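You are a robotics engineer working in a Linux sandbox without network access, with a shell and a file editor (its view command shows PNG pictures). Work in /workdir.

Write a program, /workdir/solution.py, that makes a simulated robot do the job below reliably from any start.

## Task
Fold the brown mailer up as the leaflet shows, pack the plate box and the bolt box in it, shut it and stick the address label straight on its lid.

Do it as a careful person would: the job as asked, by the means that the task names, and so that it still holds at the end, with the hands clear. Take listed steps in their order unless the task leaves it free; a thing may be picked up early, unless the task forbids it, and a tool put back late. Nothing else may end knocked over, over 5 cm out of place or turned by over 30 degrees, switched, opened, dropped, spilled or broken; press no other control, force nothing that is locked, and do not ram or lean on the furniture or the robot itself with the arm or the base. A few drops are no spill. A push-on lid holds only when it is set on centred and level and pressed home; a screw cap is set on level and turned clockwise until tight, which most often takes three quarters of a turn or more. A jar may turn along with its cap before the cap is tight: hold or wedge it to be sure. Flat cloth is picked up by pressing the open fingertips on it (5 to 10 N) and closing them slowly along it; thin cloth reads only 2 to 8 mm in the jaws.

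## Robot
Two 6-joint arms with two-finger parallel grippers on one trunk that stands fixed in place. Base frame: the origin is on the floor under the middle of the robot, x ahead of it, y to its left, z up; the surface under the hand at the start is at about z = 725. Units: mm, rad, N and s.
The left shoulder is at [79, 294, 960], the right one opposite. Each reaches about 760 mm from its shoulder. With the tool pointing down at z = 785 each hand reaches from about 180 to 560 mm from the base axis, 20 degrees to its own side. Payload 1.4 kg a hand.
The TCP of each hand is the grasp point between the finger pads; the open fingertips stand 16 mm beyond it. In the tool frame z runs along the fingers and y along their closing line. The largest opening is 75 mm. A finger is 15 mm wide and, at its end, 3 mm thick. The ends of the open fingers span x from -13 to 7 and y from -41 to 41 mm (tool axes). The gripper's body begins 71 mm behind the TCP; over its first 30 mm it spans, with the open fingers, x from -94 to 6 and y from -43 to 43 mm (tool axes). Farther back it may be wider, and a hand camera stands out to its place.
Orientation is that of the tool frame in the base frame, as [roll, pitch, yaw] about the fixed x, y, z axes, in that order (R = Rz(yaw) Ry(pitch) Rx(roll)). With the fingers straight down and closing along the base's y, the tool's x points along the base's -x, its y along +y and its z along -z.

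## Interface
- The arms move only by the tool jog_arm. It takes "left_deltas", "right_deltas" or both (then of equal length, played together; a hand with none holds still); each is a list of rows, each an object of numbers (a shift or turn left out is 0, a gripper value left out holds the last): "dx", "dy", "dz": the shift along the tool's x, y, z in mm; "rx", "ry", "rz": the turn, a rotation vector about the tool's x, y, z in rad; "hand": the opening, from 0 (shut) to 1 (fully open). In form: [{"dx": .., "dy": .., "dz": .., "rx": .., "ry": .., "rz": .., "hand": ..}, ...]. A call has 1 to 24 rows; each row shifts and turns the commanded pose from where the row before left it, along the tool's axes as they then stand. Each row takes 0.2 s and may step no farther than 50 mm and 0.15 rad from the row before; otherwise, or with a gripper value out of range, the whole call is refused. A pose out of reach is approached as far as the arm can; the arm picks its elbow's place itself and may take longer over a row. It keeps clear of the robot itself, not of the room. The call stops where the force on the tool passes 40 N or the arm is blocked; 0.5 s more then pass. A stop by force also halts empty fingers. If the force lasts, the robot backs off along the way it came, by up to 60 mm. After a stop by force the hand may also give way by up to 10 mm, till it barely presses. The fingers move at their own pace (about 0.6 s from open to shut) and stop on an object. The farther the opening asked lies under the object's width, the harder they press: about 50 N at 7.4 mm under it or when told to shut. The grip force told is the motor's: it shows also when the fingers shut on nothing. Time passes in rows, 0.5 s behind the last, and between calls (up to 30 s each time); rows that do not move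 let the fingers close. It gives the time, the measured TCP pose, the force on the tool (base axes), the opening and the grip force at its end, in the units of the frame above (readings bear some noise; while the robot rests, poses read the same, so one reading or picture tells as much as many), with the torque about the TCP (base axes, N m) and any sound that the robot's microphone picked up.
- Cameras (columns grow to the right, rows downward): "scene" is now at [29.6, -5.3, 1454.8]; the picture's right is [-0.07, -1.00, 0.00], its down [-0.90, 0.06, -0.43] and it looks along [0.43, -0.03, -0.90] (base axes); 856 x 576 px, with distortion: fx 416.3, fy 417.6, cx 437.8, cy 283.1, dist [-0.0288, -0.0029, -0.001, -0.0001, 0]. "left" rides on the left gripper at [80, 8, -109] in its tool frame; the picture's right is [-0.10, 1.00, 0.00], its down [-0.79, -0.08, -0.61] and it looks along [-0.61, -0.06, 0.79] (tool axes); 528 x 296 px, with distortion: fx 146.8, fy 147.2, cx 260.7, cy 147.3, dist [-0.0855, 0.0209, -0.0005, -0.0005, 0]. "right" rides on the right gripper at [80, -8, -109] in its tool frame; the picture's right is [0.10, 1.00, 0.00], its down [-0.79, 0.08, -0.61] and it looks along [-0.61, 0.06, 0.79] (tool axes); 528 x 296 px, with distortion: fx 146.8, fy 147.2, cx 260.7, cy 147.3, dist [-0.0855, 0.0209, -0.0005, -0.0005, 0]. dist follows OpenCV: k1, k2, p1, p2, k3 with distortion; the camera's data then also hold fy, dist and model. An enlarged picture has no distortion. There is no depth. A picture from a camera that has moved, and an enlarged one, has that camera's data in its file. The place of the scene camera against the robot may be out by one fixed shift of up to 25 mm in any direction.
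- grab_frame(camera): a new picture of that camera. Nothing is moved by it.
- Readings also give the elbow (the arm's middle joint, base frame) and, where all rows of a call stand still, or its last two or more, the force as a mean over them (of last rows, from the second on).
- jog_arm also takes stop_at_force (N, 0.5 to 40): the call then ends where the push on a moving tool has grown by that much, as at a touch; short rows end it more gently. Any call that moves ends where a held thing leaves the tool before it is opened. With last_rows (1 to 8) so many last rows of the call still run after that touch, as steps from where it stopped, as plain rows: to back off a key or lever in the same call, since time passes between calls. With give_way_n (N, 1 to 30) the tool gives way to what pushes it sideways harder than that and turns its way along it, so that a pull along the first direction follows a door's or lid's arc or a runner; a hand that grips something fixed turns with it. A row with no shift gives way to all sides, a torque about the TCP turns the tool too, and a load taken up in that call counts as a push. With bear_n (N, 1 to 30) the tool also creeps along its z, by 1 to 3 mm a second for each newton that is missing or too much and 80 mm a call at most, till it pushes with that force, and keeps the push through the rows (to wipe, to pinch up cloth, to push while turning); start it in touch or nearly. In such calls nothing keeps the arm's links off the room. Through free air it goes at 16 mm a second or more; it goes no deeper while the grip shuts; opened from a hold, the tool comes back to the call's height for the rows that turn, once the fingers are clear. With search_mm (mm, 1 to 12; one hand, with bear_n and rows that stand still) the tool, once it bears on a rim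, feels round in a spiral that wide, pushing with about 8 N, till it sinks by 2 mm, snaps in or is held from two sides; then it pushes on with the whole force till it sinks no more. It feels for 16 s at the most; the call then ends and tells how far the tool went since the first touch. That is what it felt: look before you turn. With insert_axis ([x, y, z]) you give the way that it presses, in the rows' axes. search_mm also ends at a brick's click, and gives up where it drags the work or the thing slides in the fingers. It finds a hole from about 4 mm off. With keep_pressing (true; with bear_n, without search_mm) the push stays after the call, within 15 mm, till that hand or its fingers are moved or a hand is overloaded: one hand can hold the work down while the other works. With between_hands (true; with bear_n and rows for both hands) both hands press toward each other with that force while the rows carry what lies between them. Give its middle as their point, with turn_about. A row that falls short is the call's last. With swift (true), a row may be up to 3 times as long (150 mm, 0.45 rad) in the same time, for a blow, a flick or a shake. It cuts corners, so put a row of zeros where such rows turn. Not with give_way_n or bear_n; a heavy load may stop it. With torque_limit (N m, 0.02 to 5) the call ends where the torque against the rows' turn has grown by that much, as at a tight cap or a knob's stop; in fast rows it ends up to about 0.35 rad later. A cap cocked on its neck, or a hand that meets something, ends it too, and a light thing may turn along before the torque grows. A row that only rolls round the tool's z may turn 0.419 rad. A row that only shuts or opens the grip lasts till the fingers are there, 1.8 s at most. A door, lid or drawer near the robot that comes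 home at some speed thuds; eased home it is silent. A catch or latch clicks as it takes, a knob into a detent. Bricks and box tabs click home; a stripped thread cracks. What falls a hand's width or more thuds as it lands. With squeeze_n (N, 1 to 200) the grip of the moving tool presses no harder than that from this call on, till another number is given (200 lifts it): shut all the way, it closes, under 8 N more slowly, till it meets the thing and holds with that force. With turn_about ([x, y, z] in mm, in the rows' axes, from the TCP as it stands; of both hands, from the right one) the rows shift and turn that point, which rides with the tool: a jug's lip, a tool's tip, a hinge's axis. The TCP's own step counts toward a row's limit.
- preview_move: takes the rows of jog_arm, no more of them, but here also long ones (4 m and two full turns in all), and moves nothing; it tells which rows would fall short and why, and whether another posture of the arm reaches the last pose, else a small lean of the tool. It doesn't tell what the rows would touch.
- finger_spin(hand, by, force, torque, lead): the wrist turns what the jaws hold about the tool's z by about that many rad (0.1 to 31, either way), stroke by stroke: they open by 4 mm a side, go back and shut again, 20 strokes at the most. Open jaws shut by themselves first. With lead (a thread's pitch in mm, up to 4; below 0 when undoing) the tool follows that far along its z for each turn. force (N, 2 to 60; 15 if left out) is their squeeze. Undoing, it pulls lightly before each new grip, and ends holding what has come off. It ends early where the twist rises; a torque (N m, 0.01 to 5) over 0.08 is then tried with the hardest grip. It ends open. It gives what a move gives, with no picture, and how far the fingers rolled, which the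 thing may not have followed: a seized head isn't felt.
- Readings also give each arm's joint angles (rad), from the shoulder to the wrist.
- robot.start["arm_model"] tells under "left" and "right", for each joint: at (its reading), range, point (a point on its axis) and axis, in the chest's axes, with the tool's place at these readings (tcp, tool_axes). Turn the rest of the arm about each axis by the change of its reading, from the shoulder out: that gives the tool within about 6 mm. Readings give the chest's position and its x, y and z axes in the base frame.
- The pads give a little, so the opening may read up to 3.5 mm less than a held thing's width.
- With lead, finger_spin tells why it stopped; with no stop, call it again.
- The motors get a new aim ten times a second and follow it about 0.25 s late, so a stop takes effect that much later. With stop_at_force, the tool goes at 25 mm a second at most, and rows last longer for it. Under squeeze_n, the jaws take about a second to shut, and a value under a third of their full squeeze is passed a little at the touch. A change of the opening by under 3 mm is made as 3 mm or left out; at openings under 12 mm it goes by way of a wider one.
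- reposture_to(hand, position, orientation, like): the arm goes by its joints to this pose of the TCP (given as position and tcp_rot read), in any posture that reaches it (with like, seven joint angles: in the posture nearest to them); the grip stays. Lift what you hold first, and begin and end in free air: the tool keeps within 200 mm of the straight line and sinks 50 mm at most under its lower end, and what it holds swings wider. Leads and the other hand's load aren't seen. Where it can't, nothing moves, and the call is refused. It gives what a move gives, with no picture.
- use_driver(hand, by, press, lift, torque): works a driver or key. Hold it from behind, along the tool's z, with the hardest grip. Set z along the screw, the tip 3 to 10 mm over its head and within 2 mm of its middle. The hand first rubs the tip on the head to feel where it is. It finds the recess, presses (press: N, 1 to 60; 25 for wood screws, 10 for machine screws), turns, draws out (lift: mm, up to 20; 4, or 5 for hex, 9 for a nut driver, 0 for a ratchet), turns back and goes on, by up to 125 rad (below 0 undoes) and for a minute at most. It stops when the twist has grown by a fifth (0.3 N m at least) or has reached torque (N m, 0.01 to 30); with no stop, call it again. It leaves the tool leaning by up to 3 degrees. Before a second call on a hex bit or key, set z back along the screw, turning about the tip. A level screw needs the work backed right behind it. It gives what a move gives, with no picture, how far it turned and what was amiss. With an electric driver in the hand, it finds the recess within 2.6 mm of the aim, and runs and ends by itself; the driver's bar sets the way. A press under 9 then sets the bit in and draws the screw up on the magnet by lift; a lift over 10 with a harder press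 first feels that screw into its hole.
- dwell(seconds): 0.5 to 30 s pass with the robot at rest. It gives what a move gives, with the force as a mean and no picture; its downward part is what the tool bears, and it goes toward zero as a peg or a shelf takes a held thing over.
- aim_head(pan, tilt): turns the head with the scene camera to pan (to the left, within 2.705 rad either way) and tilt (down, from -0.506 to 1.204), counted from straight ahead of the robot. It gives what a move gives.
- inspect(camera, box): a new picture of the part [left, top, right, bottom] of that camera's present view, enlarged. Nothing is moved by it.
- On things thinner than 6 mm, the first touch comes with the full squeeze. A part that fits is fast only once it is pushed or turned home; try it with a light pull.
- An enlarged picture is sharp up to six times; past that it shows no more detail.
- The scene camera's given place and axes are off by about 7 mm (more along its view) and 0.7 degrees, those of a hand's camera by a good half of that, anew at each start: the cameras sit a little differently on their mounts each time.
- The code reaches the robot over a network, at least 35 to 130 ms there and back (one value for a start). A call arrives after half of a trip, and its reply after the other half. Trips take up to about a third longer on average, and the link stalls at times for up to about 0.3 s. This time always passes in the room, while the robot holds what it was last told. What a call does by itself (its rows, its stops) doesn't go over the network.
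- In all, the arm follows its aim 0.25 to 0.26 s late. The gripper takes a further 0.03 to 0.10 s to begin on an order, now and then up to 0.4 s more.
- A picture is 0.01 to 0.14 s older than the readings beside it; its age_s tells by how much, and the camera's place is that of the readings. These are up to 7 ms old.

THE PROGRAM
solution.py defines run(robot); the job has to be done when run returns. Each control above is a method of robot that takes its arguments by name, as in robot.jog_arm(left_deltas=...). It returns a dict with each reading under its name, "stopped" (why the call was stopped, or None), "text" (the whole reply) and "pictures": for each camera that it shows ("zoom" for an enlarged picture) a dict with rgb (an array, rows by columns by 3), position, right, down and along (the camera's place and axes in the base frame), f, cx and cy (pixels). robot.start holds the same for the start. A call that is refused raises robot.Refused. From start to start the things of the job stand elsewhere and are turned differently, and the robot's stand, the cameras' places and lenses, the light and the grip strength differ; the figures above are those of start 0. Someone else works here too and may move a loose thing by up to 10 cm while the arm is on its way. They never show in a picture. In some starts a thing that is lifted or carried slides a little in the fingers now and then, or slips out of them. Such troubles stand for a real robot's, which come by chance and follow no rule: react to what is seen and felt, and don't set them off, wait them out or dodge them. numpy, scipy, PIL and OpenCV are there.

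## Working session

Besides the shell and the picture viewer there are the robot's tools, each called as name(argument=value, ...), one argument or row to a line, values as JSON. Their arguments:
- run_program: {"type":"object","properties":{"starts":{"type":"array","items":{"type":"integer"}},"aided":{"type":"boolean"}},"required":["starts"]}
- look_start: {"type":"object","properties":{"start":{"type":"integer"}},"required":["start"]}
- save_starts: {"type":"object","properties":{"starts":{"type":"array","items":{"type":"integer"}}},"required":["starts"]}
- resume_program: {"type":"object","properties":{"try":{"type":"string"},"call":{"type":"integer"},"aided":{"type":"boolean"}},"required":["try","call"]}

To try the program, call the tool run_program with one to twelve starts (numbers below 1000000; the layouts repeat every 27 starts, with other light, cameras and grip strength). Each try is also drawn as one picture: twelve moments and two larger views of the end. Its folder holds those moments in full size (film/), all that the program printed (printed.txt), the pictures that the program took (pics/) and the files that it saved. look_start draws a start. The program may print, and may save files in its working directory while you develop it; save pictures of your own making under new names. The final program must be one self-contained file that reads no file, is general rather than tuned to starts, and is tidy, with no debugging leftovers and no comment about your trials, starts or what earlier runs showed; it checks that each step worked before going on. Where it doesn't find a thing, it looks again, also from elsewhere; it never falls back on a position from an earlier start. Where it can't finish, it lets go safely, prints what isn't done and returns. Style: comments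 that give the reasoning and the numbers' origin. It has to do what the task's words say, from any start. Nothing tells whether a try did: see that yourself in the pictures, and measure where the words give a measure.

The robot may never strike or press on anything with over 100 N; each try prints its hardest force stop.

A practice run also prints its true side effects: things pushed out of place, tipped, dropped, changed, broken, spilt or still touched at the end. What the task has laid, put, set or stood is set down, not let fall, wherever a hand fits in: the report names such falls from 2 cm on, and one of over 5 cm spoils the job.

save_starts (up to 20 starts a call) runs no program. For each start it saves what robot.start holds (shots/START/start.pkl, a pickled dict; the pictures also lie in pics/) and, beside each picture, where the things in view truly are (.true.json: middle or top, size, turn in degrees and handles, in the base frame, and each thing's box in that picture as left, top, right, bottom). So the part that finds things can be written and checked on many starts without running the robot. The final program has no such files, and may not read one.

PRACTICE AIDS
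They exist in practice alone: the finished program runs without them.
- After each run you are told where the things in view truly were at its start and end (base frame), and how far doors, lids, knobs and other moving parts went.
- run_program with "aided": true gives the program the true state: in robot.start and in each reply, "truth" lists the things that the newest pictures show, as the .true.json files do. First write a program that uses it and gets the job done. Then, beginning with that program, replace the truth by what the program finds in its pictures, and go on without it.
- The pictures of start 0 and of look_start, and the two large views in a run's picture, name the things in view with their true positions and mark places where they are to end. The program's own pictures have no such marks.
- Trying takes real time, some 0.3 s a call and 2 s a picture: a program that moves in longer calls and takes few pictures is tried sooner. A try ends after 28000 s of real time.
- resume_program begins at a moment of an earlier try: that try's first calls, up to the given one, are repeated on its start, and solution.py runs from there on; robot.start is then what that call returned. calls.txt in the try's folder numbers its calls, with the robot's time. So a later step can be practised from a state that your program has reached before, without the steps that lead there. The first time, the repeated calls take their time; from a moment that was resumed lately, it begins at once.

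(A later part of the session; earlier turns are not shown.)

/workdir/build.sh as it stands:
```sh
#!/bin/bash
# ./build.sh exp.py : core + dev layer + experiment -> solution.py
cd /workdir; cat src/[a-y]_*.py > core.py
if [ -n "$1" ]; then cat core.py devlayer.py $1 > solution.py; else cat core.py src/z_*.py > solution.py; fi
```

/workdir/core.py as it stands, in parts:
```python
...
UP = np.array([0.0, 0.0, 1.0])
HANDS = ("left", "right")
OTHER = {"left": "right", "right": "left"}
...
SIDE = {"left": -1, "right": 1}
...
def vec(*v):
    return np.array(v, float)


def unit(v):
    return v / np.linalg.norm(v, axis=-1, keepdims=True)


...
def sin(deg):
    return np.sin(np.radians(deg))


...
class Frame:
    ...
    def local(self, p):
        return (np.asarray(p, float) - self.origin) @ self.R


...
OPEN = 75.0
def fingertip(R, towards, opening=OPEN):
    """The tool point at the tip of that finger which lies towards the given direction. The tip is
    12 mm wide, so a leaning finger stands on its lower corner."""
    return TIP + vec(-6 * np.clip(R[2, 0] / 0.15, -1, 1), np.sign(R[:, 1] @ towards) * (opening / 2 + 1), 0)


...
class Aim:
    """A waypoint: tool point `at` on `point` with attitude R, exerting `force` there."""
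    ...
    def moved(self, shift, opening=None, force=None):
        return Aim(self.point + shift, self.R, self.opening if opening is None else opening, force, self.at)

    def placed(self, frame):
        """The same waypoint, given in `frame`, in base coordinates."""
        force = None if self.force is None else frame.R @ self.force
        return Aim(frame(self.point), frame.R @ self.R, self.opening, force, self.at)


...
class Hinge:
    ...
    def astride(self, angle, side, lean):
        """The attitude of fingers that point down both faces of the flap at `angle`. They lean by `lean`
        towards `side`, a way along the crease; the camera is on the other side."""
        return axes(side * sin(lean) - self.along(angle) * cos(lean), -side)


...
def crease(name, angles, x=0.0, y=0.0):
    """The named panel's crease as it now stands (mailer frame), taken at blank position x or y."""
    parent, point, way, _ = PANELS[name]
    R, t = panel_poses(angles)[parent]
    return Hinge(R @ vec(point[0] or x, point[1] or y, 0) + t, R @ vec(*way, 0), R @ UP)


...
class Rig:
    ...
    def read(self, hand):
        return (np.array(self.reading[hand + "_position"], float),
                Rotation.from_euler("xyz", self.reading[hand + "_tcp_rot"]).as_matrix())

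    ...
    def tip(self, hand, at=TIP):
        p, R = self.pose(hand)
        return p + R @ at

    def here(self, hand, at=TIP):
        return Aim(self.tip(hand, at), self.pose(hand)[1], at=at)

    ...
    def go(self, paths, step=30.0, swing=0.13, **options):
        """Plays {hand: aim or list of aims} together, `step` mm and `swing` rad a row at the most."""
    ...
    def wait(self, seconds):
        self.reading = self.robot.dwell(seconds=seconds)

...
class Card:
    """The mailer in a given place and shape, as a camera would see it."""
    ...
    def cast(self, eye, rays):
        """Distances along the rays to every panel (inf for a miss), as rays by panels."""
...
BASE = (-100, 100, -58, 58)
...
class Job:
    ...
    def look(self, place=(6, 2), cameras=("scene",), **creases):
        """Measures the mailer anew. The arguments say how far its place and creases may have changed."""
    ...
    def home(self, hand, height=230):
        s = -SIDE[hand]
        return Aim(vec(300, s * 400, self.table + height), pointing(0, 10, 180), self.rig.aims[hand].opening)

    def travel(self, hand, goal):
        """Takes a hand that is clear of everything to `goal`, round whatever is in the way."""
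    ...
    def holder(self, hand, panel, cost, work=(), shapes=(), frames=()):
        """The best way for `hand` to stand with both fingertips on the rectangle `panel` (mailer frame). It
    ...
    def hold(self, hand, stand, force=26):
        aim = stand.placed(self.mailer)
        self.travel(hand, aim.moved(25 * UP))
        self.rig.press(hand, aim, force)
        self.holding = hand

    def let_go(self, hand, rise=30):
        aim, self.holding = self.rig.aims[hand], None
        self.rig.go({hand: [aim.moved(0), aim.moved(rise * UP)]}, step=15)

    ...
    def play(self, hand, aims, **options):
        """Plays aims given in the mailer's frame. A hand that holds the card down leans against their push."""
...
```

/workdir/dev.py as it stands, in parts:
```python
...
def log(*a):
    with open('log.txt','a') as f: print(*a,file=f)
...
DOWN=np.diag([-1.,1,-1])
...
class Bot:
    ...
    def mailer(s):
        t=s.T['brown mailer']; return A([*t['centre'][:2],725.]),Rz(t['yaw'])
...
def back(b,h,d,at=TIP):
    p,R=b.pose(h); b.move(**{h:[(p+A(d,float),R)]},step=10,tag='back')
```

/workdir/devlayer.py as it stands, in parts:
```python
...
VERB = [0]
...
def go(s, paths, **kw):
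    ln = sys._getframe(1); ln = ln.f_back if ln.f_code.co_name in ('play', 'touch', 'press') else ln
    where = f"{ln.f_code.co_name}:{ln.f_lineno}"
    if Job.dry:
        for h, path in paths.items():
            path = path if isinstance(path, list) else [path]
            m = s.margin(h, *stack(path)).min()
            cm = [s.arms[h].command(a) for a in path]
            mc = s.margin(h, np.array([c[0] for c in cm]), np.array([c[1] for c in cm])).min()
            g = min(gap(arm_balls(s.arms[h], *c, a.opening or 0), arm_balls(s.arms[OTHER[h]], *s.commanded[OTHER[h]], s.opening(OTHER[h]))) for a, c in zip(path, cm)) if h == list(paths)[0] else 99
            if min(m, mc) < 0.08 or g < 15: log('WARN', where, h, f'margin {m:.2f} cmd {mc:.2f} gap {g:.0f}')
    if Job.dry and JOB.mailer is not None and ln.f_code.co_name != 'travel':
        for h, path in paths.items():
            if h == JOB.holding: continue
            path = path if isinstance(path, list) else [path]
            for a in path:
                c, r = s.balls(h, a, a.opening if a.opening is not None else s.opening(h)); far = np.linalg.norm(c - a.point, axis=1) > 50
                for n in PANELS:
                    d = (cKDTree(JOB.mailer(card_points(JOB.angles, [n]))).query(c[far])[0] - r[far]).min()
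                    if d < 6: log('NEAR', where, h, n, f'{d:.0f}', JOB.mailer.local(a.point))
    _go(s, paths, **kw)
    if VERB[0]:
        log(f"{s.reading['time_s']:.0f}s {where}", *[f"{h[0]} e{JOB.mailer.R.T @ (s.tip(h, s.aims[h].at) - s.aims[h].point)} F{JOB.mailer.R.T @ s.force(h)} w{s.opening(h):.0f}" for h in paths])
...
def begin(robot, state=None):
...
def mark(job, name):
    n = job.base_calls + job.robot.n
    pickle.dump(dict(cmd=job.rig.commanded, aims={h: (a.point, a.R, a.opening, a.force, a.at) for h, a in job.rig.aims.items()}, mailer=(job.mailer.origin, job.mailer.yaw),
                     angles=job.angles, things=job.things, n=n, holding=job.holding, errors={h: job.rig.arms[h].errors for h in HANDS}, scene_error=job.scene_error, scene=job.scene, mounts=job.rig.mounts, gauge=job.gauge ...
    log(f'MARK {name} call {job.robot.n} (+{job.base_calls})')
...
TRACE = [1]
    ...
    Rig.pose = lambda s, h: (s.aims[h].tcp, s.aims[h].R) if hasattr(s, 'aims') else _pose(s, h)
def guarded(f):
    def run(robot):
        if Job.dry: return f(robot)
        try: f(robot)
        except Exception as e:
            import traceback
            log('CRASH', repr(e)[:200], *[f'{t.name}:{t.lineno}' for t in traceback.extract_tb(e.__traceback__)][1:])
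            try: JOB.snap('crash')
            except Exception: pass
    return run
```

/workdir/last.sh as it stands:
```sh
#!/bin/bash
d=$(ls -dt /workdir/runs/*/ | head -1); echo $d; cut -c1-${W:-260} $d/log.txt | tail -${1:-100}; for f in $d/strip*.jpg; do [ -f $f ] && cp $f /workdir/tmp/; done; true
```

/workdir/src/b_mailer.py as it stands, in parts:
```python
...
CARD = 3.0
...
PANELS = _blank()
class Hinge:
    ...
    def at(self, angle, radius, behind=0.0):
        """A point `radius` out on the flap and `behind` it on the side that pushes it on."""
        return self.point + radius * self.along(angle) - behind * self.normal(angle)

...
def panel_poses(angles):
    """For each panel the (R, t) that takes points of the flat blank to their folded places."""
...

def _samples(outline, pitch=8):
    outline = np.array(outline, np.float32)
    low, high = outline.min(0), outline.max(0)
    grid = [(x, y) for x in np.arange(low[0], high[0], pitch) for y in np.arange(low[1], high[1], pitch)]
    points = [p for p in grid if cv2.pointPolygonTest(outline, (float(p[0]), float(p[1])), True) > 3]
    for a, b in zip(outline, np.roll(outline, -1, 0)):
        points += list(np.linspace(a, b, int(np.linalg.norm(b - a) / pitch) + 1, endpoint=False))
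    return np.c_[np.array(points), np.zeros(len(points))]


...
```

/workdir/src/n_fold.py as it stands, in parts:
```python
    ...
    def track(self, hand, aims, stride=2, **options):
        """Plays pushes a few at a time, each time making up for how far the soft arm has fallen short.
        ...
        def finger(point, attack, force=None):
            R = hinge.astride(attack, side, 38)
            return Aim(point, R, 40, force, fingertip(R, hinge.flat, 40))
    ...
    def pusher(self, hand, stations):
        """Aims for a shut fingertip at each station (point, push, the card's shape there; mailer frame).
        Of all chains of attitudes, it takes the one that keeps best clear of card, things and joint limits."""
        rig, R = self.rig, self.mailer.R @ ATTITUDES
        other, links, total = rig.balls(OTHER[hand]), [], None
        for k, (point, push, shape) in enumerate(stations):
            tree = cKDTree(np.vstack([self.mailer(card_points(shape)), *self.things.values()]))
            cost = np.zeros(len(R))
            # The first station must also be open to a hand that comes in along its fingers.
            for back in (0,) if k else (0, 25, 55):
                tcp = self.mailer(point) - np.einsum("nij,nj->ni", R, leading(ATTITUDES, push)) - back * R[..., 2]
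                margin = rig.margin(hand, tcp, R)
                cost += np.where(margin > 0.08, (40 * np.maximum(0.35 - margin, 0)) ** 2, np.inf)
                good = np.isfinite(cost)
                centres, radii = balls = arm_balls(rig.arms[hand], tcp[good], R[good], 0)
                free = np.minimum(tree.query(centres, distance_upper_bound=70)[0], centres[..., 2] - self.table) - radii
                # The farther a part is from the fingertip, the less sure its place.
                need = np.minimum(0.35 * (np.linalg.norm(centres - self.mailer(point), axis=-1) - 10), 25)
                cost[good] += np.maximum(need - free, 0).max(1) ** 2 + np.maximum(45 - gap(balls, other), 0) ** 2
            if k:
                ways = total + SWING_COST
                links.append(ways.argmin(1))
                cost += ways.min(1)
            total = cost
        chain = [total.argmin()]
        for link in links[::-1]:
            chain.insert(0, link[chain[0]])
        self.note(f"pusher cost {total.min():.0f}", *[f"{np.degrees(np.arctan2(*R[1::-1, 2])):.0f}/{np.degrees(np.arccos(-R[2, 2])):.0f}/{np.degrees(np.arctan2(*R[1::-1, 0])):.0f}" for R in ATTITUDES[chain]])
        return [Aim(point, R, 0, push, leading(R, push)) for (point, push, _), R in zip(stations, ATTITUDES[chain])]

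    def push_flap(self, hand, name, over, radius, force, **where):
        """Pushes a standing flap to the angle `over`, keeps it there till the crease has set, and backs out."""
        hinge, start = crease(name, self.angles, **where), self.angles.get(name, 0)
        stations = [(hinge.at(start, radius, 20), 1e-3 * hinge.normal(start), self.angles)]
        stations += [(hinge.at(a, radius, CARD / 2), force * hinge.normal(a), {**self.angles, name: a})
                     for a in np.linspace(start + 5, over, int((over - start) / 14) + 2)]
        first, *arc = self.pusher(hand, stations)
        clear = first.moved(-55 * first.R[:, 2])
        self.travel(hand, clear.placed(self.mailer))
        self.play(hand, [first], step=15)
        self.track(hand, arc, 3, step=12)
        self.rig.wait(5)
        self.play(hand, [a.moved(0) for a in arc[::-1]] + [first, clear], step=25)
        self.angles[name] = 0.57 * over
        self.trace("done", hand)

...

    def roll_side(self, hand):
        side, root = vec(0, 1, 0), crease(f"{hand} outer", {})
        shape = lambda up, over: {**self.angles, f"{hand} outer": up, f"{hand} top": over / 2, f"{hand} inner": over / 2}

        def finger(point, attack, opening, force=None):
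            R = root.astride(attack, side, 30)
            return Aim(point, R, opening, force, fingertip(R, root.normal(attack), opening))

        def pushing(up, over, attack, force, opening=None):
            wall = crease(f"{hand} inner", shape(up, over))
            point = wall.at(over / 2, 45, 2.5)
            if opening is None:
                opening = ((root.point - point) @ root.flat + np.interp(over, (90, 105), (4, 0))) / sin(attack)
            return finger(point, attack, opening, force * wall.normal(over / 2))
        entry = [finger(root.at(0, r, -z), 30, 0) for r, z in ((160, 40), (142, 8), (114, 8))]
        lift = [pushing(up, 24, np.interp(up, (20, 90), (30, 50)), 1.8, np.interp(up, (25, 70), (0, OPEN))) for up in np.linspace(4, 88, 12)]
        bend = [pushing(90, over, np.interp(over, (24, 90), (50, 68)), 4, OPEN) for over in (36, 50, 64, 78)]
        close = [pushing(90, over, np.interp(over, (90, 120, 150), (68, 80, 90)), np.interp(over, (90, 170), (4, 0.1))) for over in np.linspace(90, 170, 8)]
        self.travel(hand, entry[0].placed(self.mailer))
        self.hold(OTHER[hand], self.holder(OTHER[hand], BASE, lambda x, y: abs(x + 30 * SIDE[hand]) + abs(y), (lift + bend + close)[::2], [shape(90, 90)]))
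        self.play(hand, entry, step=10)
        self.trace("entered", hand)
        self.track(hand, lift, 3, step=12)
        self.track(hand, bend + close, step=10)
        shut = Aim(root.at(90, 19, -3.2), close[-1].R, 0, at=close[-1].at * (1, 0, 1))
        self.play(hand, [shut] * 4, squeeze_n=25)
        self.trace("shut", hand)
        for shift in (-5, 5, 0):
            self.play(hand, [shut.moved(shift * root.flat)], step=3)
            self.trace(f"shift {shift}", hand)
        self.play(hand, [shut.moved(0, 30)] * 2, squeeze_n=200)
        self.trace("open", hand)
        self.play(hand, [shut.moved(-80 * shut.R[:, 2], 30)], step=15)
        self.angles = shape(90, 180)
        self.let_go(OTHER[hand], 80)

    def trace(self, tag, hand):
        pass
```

View /workdir/runs/057_start10/strip1.jpg

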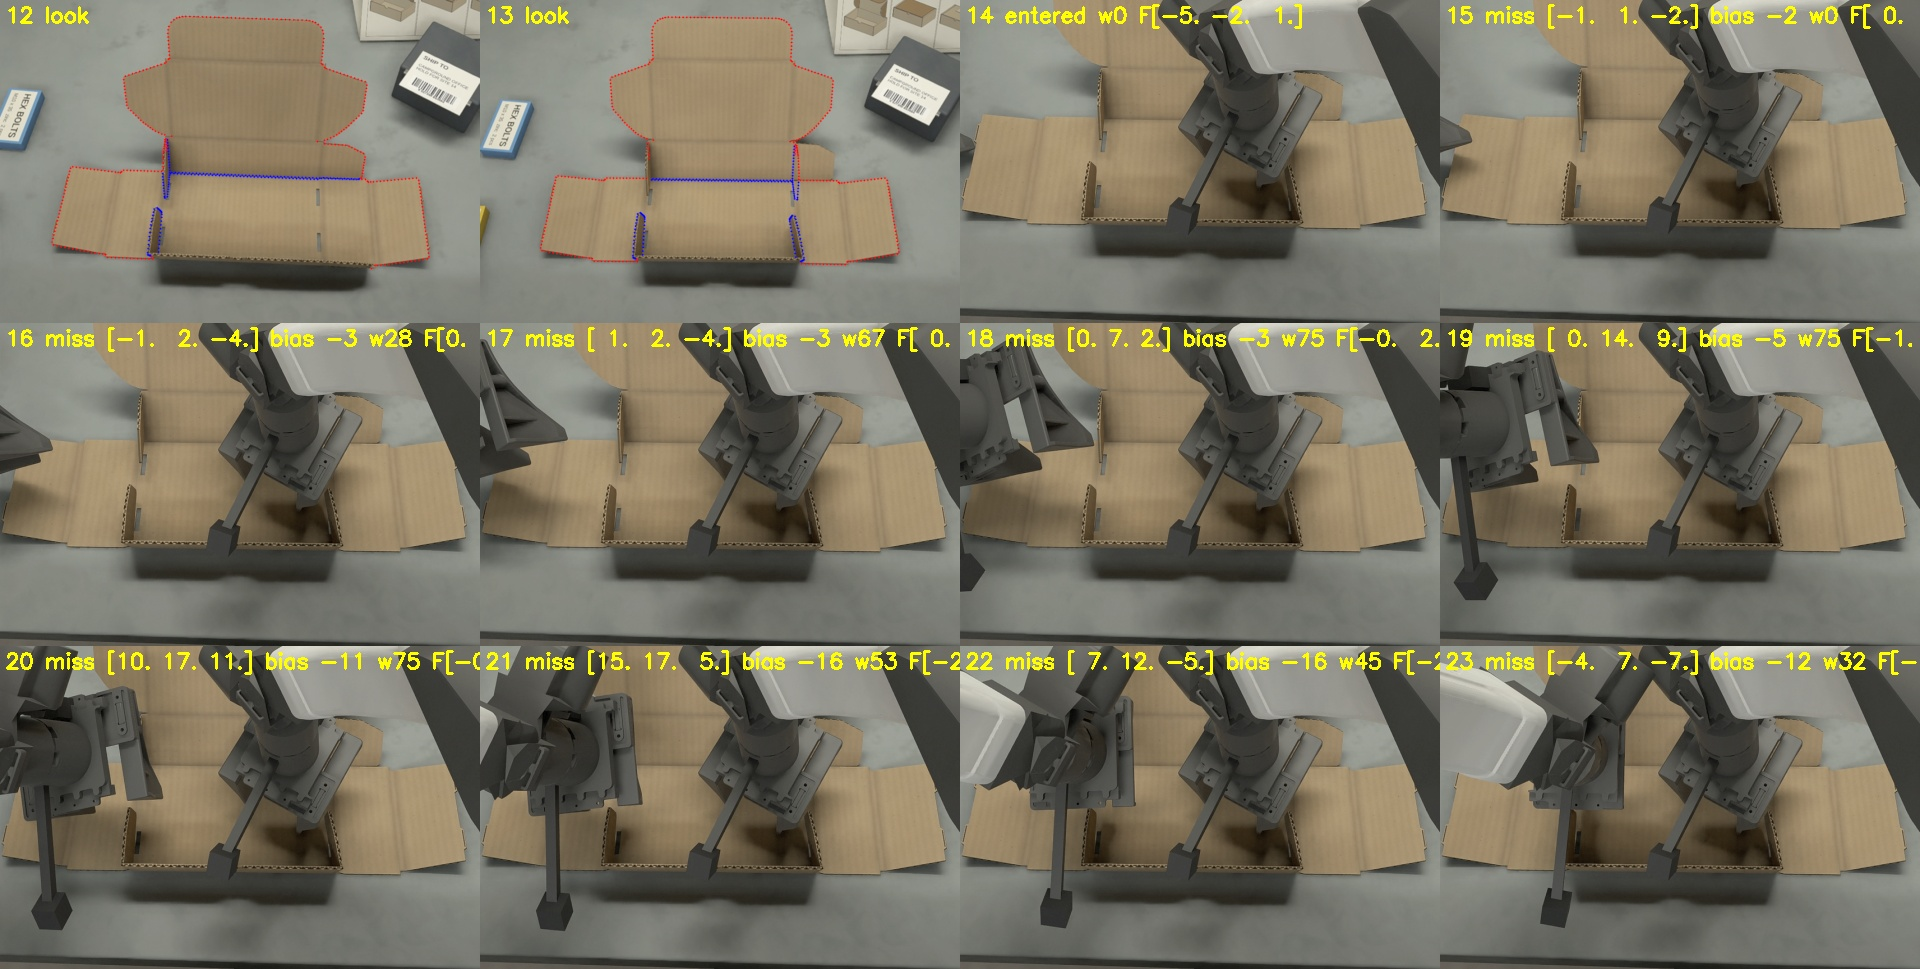

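```bash
cd /workdir
python3 - <<'EOF'
s=open('src/b_mailer.py').read()
s=s.replace('''def _samples(''','''def outside(angles, panel, x, y, behind=0.0):
    """Where the blank's point x, y lies on the panel's outer face (or `behind` it), and the inward normal."""
    R, t = panel_poses(angles)[panel]
    return R @ vec(x, y, -CARD / 2 - behind) + t, R @ UP


def _samples(''')
open('src/b_mailer.py','w').write(s)
s=open('src/n_fold.py').read()
s=s.replace('''            cost = np.zeros(len(R))
''','''            # Neither edge of the triangular finger may pass through the card.
            edges = np.vstack([R @ edge for edge in (vec(0, 0, -1), unit(vec(-1, 0, -1)))])
            crossed = Card(self.mailer, shape).cast(self.mailer(point), edges).min(1).reshape(2, -1).min(0) < 100
            cost = np.where(crossed, np.inf, 0.0)
''')
s=s.replace('''cost[good] += np.maximum(need - free, 0).max(1) ** 2 + np''','''cost[good] += (np.maximum(need - free, 0) ** 2 * 8 / (np.maximum(need, 0) + 3)).max(1) + np''')
a=s.index('    def push_flap'); b=s.index('    def roll_side')
s=s[:a]+'''    def push_flap(self, hand, name, over, rest, spot, force, seconds=5):
        """Pushes the standing flap `name` to the angle `over` by a finger on `spot` (panel, x, y), keeps it
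        there till the crease has set, and backs out. It should spring back to `rest`."""
        def station(angle, behind, force):
            shape = {**self.angles, name: angle}
            point, normal = outside(shape, *spot, behind)
            return point, force * normal, shape
        start = self.angles.get(name, 0)
        angles = np.linspace(start + 5, over, int((over - start) / 14) + 2)
        first, *arc = self.pusher(hand, [station(start, 18, 1e-3)] + [station(a, 0, force) for a in angles])
        clear = first.moved(-55 * first.R[:, 2])
        self.travel(hand, clear.placed(self.mailer))
        self.play(hand, [first], step=15)
        self.track(hand, arc, 3, step=12)
        self.rig.wait(seconds)
        self.play(hand, [a.moved(0) for a in arc[::-1]] + [first, clear], step=25)
        self.angles[name] = rest
        self.trace("done", hand)

    def hold_flap(self, hand):
        flap = (110, 168, -58, 58) if SIDE[hand] > 0 else (-168, -110, -58, 58)
        self.hold(hand, self.holder(hand, flap, lambda x, y: abs(x)), 20)

    def fold_ear(self, hand, wall):
        name = f"{hand} {wall} ear"
        self.push_flap(hand, name, 158, 90, (name, SIDE[hand] * 149, 86 if wall == "back" else -86), 1.0)

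    def right_wall(self, hand, wall):
        spot = (f"{hand} wing", SIDE[hand] * 128, 195) if wall == "back" else ("front", SIDE[hand] * 70, -108)
        self.push_flap(hand, wall, 96, 79, spot, 1.0 if wall == "back" else 3.0, 1)

'''+s[b:]
s=s.replace('''        entry = [finger(root.at(0, r, -z), 30, 0) for r, z in ((160, 40), (142, 8), (114, 8))]
        lift = [pushing(up, 24, np.interp(up, (20, 90), (30, 50)), 1.8, np.interp(up, (25, 70), (0, OPEN))) for up in np.linspace(4, 88, 12)]
''','''        entry = [finger(root.at(0, r, -z), 48, 0) for r, z in ((150, 40), (141, 6), (120, 6))]
        lift = [pushing(up, 24, 50, 1.8, np.interp(up, (35, 75), (0, OPEN)), np.interp(up, (0, 40), (53, 45)), np.interp(up, (0, 35), (14, 2.5)))
                for up in np.linspace(4, 88, 12)]
''').replace('def pushing(up, over, attack, force, opening=None):','def pushing(up, over, attack, force, opening=None, radius=45, behind=2.5):').replace('wall.at(over / 2, 45, 2.5)','wall.at(over / 2, radius, behind)')
open('src/n_fold.py','w').write(s)
s=open('devlayer.py').read()
s=s.replace('''                for n in PANELS:
                    d =''','''                for n, cloud in JOB.things.items():
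                    d = (cKDTree(cloud).query(c)[0] - r).min()
                    if d < 10: log('NEAR', where, h, n, f'{d:.0f}', JOB.mailer.local(a.point))
                for n in PANELS:
                    d =''')
s=s.replace('''def guarded(f):''','''def home(job):
    for h in HANDS: job.travel(h, job.home(h))
def guarded(f):''')
open('devlayer.py','w').write(s)
EOF
cat > exp.py <<'EOF'
@guarded
def run(robot):
    job = begin(robot, '/workdir/runs/057_start10/back.pkl'); rig = job.rig; VERB[0] = 0; TRACE[0] = 0
    for hand in HANDS:
        job.hold_flap(OTHER[hand])
        for wall in ('back', 'front'): job.fold_ear(hand, wall)
        job.let_go(OTHER[hand])
        home(job)
        job.look(front=8, back=8, lid=4, **{f'{hand}_{w}_ear': 15 for w in ('front', 'back')})
    mark(job, 'ears')
    if job.dry: job.angles.update(front=70, back=65)
    job.hold_flap('right')
    for wall in ('back', 'front'): job.right_wall('left', wall)
    job.let_go('right'); home(job)
    job.look(front=8, back=8, lid=4)
    mark(job, 'righted')
    TRACE[0] = 1
    job.roll_side('left')
    home(job)
    job.look(front=8, back=8, lid=4)
    mark(job, 'left')
EOF
./build.sh exp.py && python3 dry.py 10 'WARN|holder|attempt [0-9][0-9]|NEAR|pusher' | uniq
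```

```text
   holder right free 15 at [118. -10.   3.] z [  0.   0. -10.] x [10.  0.  0.]
   pusher cost 23 0/52/-84 0/52/-84 0/52/-84 0/52/-84 0/52/-84 0/52/-84 16/52/-67 16/52/-67 33/52/-51 33/52/-51 33/52/-51 49/52/-35 49/52/-35 49/52/-35
   pusher cost 54 28/26/-15 40/39/-26 40/39/-26 40/39/-26 40/39/-26 40/39/-26 20/39/-46 20/39/-46 20/39/-46 20/39/-46 20/39/-46 20/39/-46 20/39/-46 0/39/-47
   holder left free 19 at [-142.  -19.    3.] z [  0.   0. -10.] x [10.  0.  0.]
   pusher cost 85 164/52/-70 180/52/-70 180/52/-70 164/52/-87 164/52/-87 147/52/-103 131/52/-120 115/52/-136 115/52/-136 115/52/-136 115/52/-136 115/52/-136 115/52/-136 115/52/-149
   pusher cost 39 166/26/-151 140/39/-154 140/39/-154 140/39/-154 138/26/-159 138/26/-159 138/26/-159 138/26/-159 138/26/-159 138/26/-159 166/26/-151 166/26/-151 166/26/-151 180/39/-133
   holder right free 31 at [154.  19.   3.] z [ -0.   0. -10.] x [-10.   0.   0.]
   pusher cost 14 14/65/-62 0/65/-76 0/65/-76 0/65/-76 0/65/-76
   pusher cost 17 0/13/160 51/13/151 51/13/151 51/13/151
NEAR let_go:979 right right wing 5 [154.  19.   3.]
   holder right free 15 at [ 70. -10.   3.] z [ -2.   0. -10.] x [10. -0. -2.]
   travel right attempt 10 free 17 need 16
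WARN travel:923 right margin 0.05 cmd 0.04 gap 258
NEAR track:1043 left left front ear 6 [-91.   0.  21.]
dry ok 85 calls 280 s; cpu 6.5
```

resume_program(
  try="057_start10",
  call=196,
  aided=true,
)

```text
start 10: the program ran to its end; ended at 646 s after 113 calls; force stops 0; side effects: none; picture: runs/058_start10/film.png
truly, at the start (base frame, mm): brown mailer middle [394.0, 21.0, 726.0], turned -90.0 degrees; plate box middle [336.0, 366.0, 735.0], turned -179.0 degrees; brown mailer inside top [398.0, 21.0, 728.0], turned -90.0 degrees; bolt box middle [536.0, 351.0, 734.0], turned 176.0 degrees; address label middle [570.0, -256.0, 800.0], turned -124.0 degrees; brown mailer left inner wall middle [394.0, 230.0, 726.0], turned to 0.0 degrees (shut 90.0, open 0.0); brown mailer left wall top middle [394.0, 196.0, 726.0], turned to 0.0 degrees (shut 90.0, open 0.0); brown mailer left outer wall middle [394.0, 161.0, 726.0], turned to 0.0 degrees (shut 90.0, open 0.0); brown mailer right front ear middle [302.0, -111.0, 726.0], turned to -0.0 degrees (shut 90.0, open 0.0); brown mailer front wall middle [301.0, 21.0, 726.0], turned to 0.0 degrees (shut 90.0, open 0.0); brown mailer left front ear middle [302.0, 153.0, 726.0], turned to -0.0 degrees (shut 90.0, open 0.0); brown mailer left back ear middle [486.0, 153.0, 726.0], turned to 0.0 degrees (shut 90.0, open 0.0); brown mailer right outer wall middle [394.0, -119.0, 726.0], turned to 0.0 degrees (shut 90.0, open 0.0); brown mailer right wall top middle [393.0, -154.0, 726.0], turned to 0.0 degrees (shut 90.0, open 0.0); brown mailer right inner wall middle [393.0, -188.0, 726.0], turned to 0.0 degrees (shut 90.0, open 0.0); brown mailer right back ear middle [485.0, -112.0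, 726.0], turned to 0.0 degrees (shut 90.0, open 0.0)
truly, at the end (base frame, mm): brown mailer middle [393.0, 16.0, 726.0], turned -91.0 degrees; plate box middle [336.0, 366.0, 735.0], turned -179.0 degrees; brown mailer inside top [397.0, 16.0, 728.0], turned -91.0 degrees; bolt box middle [536.0, 351.0, 734.0], turned 176.0 degrees; address label middle [570.0, -256.0, 800.0], turned -124.0 degrees; brown mailer left wall top middle [396.0, 167.0, 777.0], turned to 29.0 degrees (shut 90.0, open 0.0); brown mailer left inner wall middle [395.0, 142.0, 797.0], turned to 70.1 degrees (shut 90.0, open 0.0); brown mailer right inner wall middle [390.0, -191.0, 738.0], turned to 20.6 degrees (shut 90.0, open 0.0); brown mailer left lid wing middle [478.0, 135.0, 849.0], turned to 6.1 degrees (shut 90.0, open 0.0); brown mailer left outer wall middle [395.0, 146.0, 750.0], turned to 48.5 degrees (shut 90.0, open 0.0); brown mailer left front ear middle [355.0, 123.0, 761.0], turned to 87.9 degrees (shut 90.0, open 0.0); brown mailer right wall top middle [391.0, -159.0, 727.0], turned to 0.6 degrees (shut 90.0, open 0.0); brown mailer left back ear middle [436.0, 122.0, 762.0], turned to 88.0 degrees (shut 90.0, open 0.0); brown mailer right lid wing middle [477.0, -105.0, 848.0], turned to 0.0 degrees (shut 90.0, open 0.0); brown mailer right outer wall middle [391.0, -124.0, 727.0], turned to 0.0 degrees (shut 90.0, open 0.0); brown mailer right front ear middle [352.0, -86.0, 761.0], turned to 93.8 degrees (shut 90.0, open 0.0)
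truly, parts that move: brown mailer left inner wall turns from 90 (shut) to 0 (open) degrees: 0 at the start, -0.6 to 125.5 on the way, 70.1 at the end; brown mailer left wall top turns from 90 (shut) to 0 (open) degrees: 0 at the start, -1.8 to 57.9 on the way, 29 at the end; brown mailer left outer wall turns from 90 (shut) to 0 (open) degrees: 0 at the start, -0.8 to 92.5 on the way, 48.5 at the end; brown mailer right front ear turns from 90 (shut) to 0 (open) degrees: -0 at the start, -0.6 to 160.2 on the way, 93.8 at the end; brown mailer front wall turns from 90 (shut) to 0 (open) degrees: 0 at the start, 0 to 134.4 on the way, 79.5 at the end; brown mailer left front ear turns from 90 (shut) to 0 (open) degrees: -0 at the start, -0.6 to 153.9 on the way, 87.9 at the end; brown mailer left back ear turns from 90 (shut) to 0 (open) degrees: 0 at the start, -3 to 157.5 on the way, 88 at the end; brown mailer right outer wall turns from 90 (shut) to 0 (open) degrees: 0 at the start, -0.1 to 2 on the way, 0 at the end
```

```bash
cd /workdir && W=230 ./last.sh 200 | grep -v travel
```

```text
/workdir/runs/058_start10/
   holder right free 15 at [118. -10.   3.] z [  0.   0. -10.] x [10.  0.  0.]
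   pusher cost 23 0/52/-84 0/52/-84 0/52/-84 0/52/-84 0/52/-84 0/52/-84 16/52/-67 16/52/-67 33/52/-51 33/52/-51 33/52/-51 49/52/-35 49/52/-35 49/52/-35
   pusher cost 54 28/26/-15 40/39/-26 40/39/-26 40/39/-26 40/39/-26 40/39/-26 20/39/-46 20/39/-46 20/39/-46 20/39/-46 20/39/-46 20/39/-46 20/39/-46 0/39/-47
   look share 0.92 moved [ 0. -1.] -0.1 front=69~1.2 back=65~1.0 left front ear=90~0.9 left back ear=92~0.7 left wing=8~1.3 left top=7~1.3 left inner=9~1.4 right top=9~1.3 right inner=12~1.3
      true Lbe=92 Lfe=90 Linner=16 Lwing=6 Rinner=21 | err [-6.  6.] 0.7 at [393.0, 16.0, 727.0]
   holder left free 31 at [-142.  -19.    3.] z [  0.   0. -10.] x [10.  0.  0.]
   pusher cost 271 180/39/-66 -164/52/-54 180/52/-70 164/52/-87 164/52/-100 147/52/-117 131/52/-133 115/52/-149 115/52/-149 115/52/-149 115/52/-149 115/52/-149 115/52/-149 115/52/-149
   pusher cost 75 166/26/-151 140/39/-154 140/39/-154 140/39/-154 140/39/-154 138/26/-159 138/26/-159 138/26/-159 138/26/-159 166/26/-151 166/26/-151 166/26/-151 166/26/-151 166/26/-151
   look share 0.90 moved [-0.  0.] 0.3 front=69~1.0 back=65~1.0 left front ear=90~0.7 left back ear=92~0.6 left wing=8~1.3 left top=7~1.3 left inner=9~1.4 right front ear=94~0.8 right back ear=90~1.0 right top=9~1.3 right inner=12
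      true Lbe=92 Lfe=90 Linner=16 Lwing=6 Rfe=94 Rinner=21 | err [-6.  6.] 1.0 at [393.0, 16.0, 727.0]
MARK ears call 51 (+196)
   holder right free 26 at [154.  19.   3.] z [ -0.   0. -10.] x [-10.   0.   0.]
   pusher cost 15 14/65/-62 0/65/-76 0/65/-76 0/65/-76 0/65/-76
   pusher cost 20 0/0/160 103/13/144 103/13/144 103/13/144
   look share 0.87 moved [-0.  1.] -0.1 front=79~0.4 back=79~0.8 left front ear=90~0.6 left back ear=92~0.6 left wing=8~1.2 left top=7~1.3 left inner=9~1.4 right front ear=93~0.6 right back ear=91~1.2 right top=9~1.3 right inner=1
      true Lbe=92 Lfe=90 Linner=16 Lwing=6 Rfe=94 Rinner=21 | err [-5.  6.] 0.9 at [393.0, 16.0, 726.0]
MARK righted call 71 (+196)
   holder right free 15 at [ 70. -10.   3.] z [ -2.   0. -10.] x [10. -0. -2.]
SNAP 3 611s entered w0 F[-2.  1.  1.]: Lfe=90 Linner=16 Rbe=93 Rfe=94 Rinner=21 back=78 front=80 | [393.0, 16.0, 726.0] yaw -91 tilt 0
SNAP 4 613s miss [-1. -1. -4.] bias -3 w0 F[-2.  1. -1.]: Lbe=92 Lfe=90 Linner=29 Louter=14 Ltop=7 Rbe=93 Rfe=94 back=78 front=80 | [393.0, 16.0, 726.0] yaw -91 tilt 0
SNAP 5 616s miss [ 2. -1. -2.] bias -2 w14 F[-1. -1. -2.]: Lbe=92 Linner=34 Louter=34 Ltop=10 Lwing=6 Rbe=93 Rfe=94 back=78 front=80 | [393.0, 16.0, 726.0] yaw -91 tilt 0
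SNAP 6 617s miss [ 1.  1. -3.] bias -1 w56 F[-2.  0.  1.]: Lfe=90 Linner=34 Louter=56 Ltop=10 Lwing=6 Rbe=93 Rfe=94 back=78 front=80 | [393.0, 16.0, 726.0] yaw -91 tilt 0
SNAP 7 619s miss [ 1.  2. -5.] bias 1 w75 F[-1. -1.  0.]: Lbe=92 Lfe=90 Linner=31 Louter=79 Ltop=9 Lwing=6 Rbe=93 Rfe=94 front=80 | [393.0, 16.0, 726.0] yaw -91 tilt 0
SNAP 8 620s miss [-3.  7. -1.] bias -1 w75 F[-1. -0.  2.]: Lbe=92 Lfe=90 Linner=38 Louter=90 Ltop=12 Lwing=6 Rbe=93 Rfe=94 front=80 | [393.0, 16.0, 726.0] yaw -91 tilt 0
SNAP 9 622s miss [1. 7. 2.] bias -2 w75 F[-0. -1.  2.]: Lbe=92 Lfe=90 Linner=68 Louter=88 Ltop=14 Lwing=6 Rbe=93 Rfe=94 front=80 | [393.0, 16.0, 726.0] yaw -91 tilt 0
SNAP 10 623s miss [10.  7.  5.] bias -7 w54 F[0. 0. 3.]: Lbe=93 Lfe=90 Linner=100 Louter=84 Ltop=12 Rbe=93 Rfe=94 back=78 front=80 | [393.0, 16.0, 726.0] yaw -91 tilt 0
SNAP 11 624s miss [ 1.  6. -8.] bias -2 w46 F[ 0. -2.  4.]: Lbe=103 Lfe=90 Linner=109 Louter=90 Ltop=4 Rbe=93 Rfe=94 back=80 front=80 | [393.0, 16.0, 726.0] yaw -91 tilt 0
SNAP 12 625s miss [ -6.   7. -17.] bias 8 w42 F[-10.  -9.  16.]: Lbe=104 Lfe=102 Linner=118 Louter=92 Ltop=-2 Rbe=93 Rfe=94 back=81 front=80 | [393.0, 16.0, 726.0] yaw -91 tilt 0
SNAP 13 627s miss [  2.   3. -15.] bias 8 w18 F[-1. -6. 12.]: Lbe=90 Lfe=90 Linner=125 Louter=90 Ltop=35 Rbe=93 Rfe=94 back=81 front=80 | [394.0, 16.0, 726.0] yaw -91 tilt 0
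SNAP 14 629s shut w13 F[-2. -4.  9.]: Lbe=90 Lfe=90 Linner=124 Louter=90 Ltop=46 Rbe=93 Rfe=94 back=81 front=81 | [394.0, 16.0, 726.0] yaw -91 tilt 0
SNAP 15 630s shift -5 w10 F[-3. -5. 12.]: Lbe=90 Lfe=90 Linner=123 Louter=90 Ltop=53 Rbe=93 Rfe=94 back=82 front=81 | [394.0, 16.0, 726.0] yaw -91 tilt 0
SNAP 16 632s shift 5 w8 F[-1. -6.  8.]: Lbe=90 Lfe=90 Linner=122 Louter=90 Ltop=57 Rbe=93 Rfe=94 back=82 front=82 | [394.0, 16.0, 726.0] yaw -91 tilt 0
SNAP 17 633s shift 0 w8 F[-1. -4.  9.]: Lbe=90 Lfe=90 Linner=121 Louter=90 Ltop=58 Rbe=93 Rfe=94 back=82 front=82 | [394.0, 16.0, 726.0] yaw -91 tilt 0
SNAP 18 634s open w30 F[ 0. -1.  2.]: Lbe=90 Lfe=90 Linner=114 Louter=90 Ltop=46 Rbe=93 Rfe=94 back=82 front=82 | [394.0, 16.0, 726.0] yaw -91 tilt 0
   look share 0.78 moved [0. 1.] -0.1 front=79~0.4 back=79~0.8 left front ear=90~1.2 left back ear=92~1.4 left wing=8~1.2 left outer=95~0.4 left top=90~1.1 left inner=90~1.1 right front ear=94~0.6 right back ear=91~1.0 right top=9
      true Lbe=88 Lfe=88 Linner=70 Louter=48 Ltop=29 Lwing=6 Rfe=94 Rinner=21 | err [-4.  6.] 0.7 at [393.0, 16.0, 726.0]
MARK left call 113 (+196)
```

View /workdir/runs/058_start10/strip0.jpg

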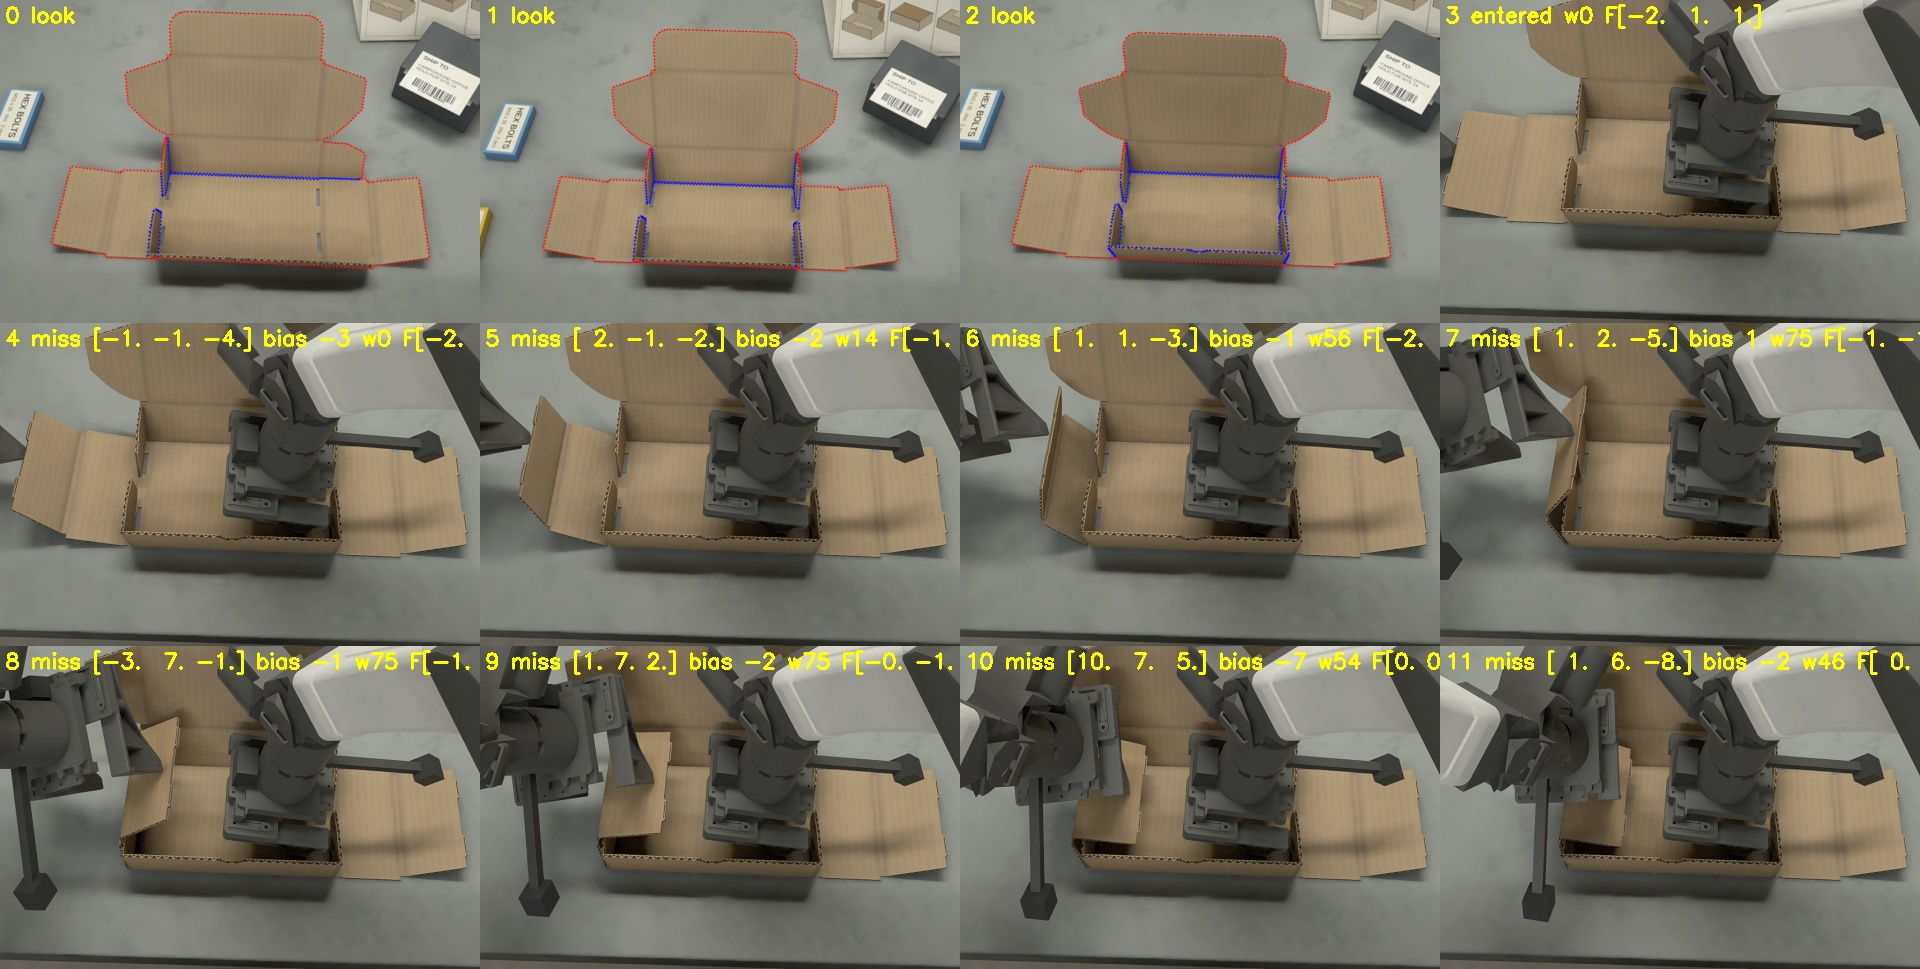

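```bash
cd /workdir
python3 - <<'EOF'
s=open('src/n_fold.py').read()
a=s.index('    def roll_side'); b=s.index('    def trace')
s=s[:a]+'''    def roll_side(self, hand):
        side, root = vec(0, 1, 0), crease(f"{hand} outer", {}, y=24)

        def shape(up, over):
            top = np.interp(over, (0, 40, 125, 180), (0, 10, 10, 60))
            return {**self.angles, f"{hand} outer": up, f"{hand} top": top, f"{hand} inner": over - top}

        def finger(point, attack, opening, force=None):
            R = root.astride(attack, side, np.interp(attack, (50, 80), (30, 48)))
            return Aim(point, R, opening, force, fingertip(R, root.normal(attack), opening))

        def pushing(up, over, attack, force, opening=None, radius=45, behind=2.5):
            point, normal = outside(shape(up, over), f"{hand} inner", SIDE[hand] * (177.4 + radius), 24, behind - CARD / 2)
            if opening is None:
                opening = ((root.at(up, 40) - point) @ root.flat + np.interp(over, (90, 110), (7, 3))) / sin(attack)
                normal = normal * UP - 1e-3 * UP
            return finger(point, attack, opening, force * normal)
        entry = [finger(root.at(0, r, -z), 48, 0) for r, z in ((150, 40), (141, 6), (120, 6))]
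        lift = [pushing(up, np.interp(up, (0, 25), (24, 40)), 50, 1.8, np.interp(up, (35, 75), (0, OPEN)), np.interp(up, (0, 40), (53, 45)), np.interp(up, (0, 35), (14, 2.5)))
                for up in np.linspace(4, 84, 12)]
        bend = [pushing(88, over, np.interp(over, (40, 90), (50, 68)), 3.5, OPEN) for over in (46, 58, 70, 82)]
        close = [pushing(88, over, np.interp(over, (90, 120, 150), (68, 80, 90)), 4) for over in np.linspace(94, 168, 8)]
        self.travel(hand, entry[0].placed(self.mailer))
        self.hold(OTHER[hand], self.holder(OTHER[hand], BASE, lambda x, y: abs(x + 30 * SIDE[hand]) + abs(y), (lift + bend + close)[::2], [shape(90, 90)]))
        self.play(hand, entry, step=10)
        self.track(hand, lift, 3, step=12)
        self.track(hand, bend + close, step=10)
        R, palm = close[-1].R, vec(6, 0, -71)
        shut = Aim(root.at(90, 17, -3.2), R, 0, at=close[-1].at * (1, 0, 1))
        self.play(hand, [shut] * 4, squeeze_n=9)
        self.trace(f"shut palm {self.mailer.local(self.rig.tip(hand, palm))}", hand)
        for force in (12, 20, 26):
            self.rig.go({hand: [self.rig.here(hand, palm).moved(0, 0, -force * UP)]}, step=6)
            self.trace(f"press palm {self.mailer.local(self.rig.tip(hand, palm))}", hand)
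        self.rig.go({hand: [self.rig.aims[hand]] * 4}, squeeze_n=30)
        self.trace("squeezed", hand)
        self.rig.go({hand: [self.rig.aims[hand].moved(0, 30, -26 * UP)] * 2}, squeeze_n=200)
        self.trace("open", hand)
        self.play(hand, [shut.moved(0, 30), shut.moved(90 * UP, 30)], step=15)
        self.angles.update({f"{hand} {part}": 90 for part in ("outer", "top", "inner")})
        self.let_go(OTHER[hand], 80)

'''+s[b:]
open('src/n_fold.py','w').write(s)
EOF
cat > exp.py <<'EOF'
@guarded
def run(robot):
    job = begin(robot, '/workdir/runs/058_start10/righted.pkl'); rig = job.rig; VERB[0] = 0; TRACE[0] = 1
    job.roll_side('left')
    home(job)
    job.look(front=8, back=8, lid=4)
    mark(job, 'left')
EOF
./build.sh exp.py && python3 dry.py 10 'WARN|holder|attempt [0-9][0-9]|NEAR|pusher' | uniq
```

```text
   holder right free 15 at [ 70. -10.   3.] z [ -2.   0. -10.] x [10. -0. -2.]
   travel right attempt 10 free 17 need 16
WARN travel:923 right margin 0.05 cmd 0.04 gap 256
NEAR roll_side:1208 left left back ear -4 [-105.  -40.   77.]
WARN roll_side:1208 left margin 0.61 cmd 0.03 gap 99
NEAR roll_side:1208 left left back ear -4 [-105.  -40.   77.]
WARN roll_side:1210 left margin 0.61 cmd 0.03 gap 99
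NEAR roll_side:1210 left left back ear -4 [-105.  -40.   77.]
WARN roll_side:1212 left margin 0.61 cmd 0.03 gap 99
dry ok 25 calls 63 s; cpu 1.7
```

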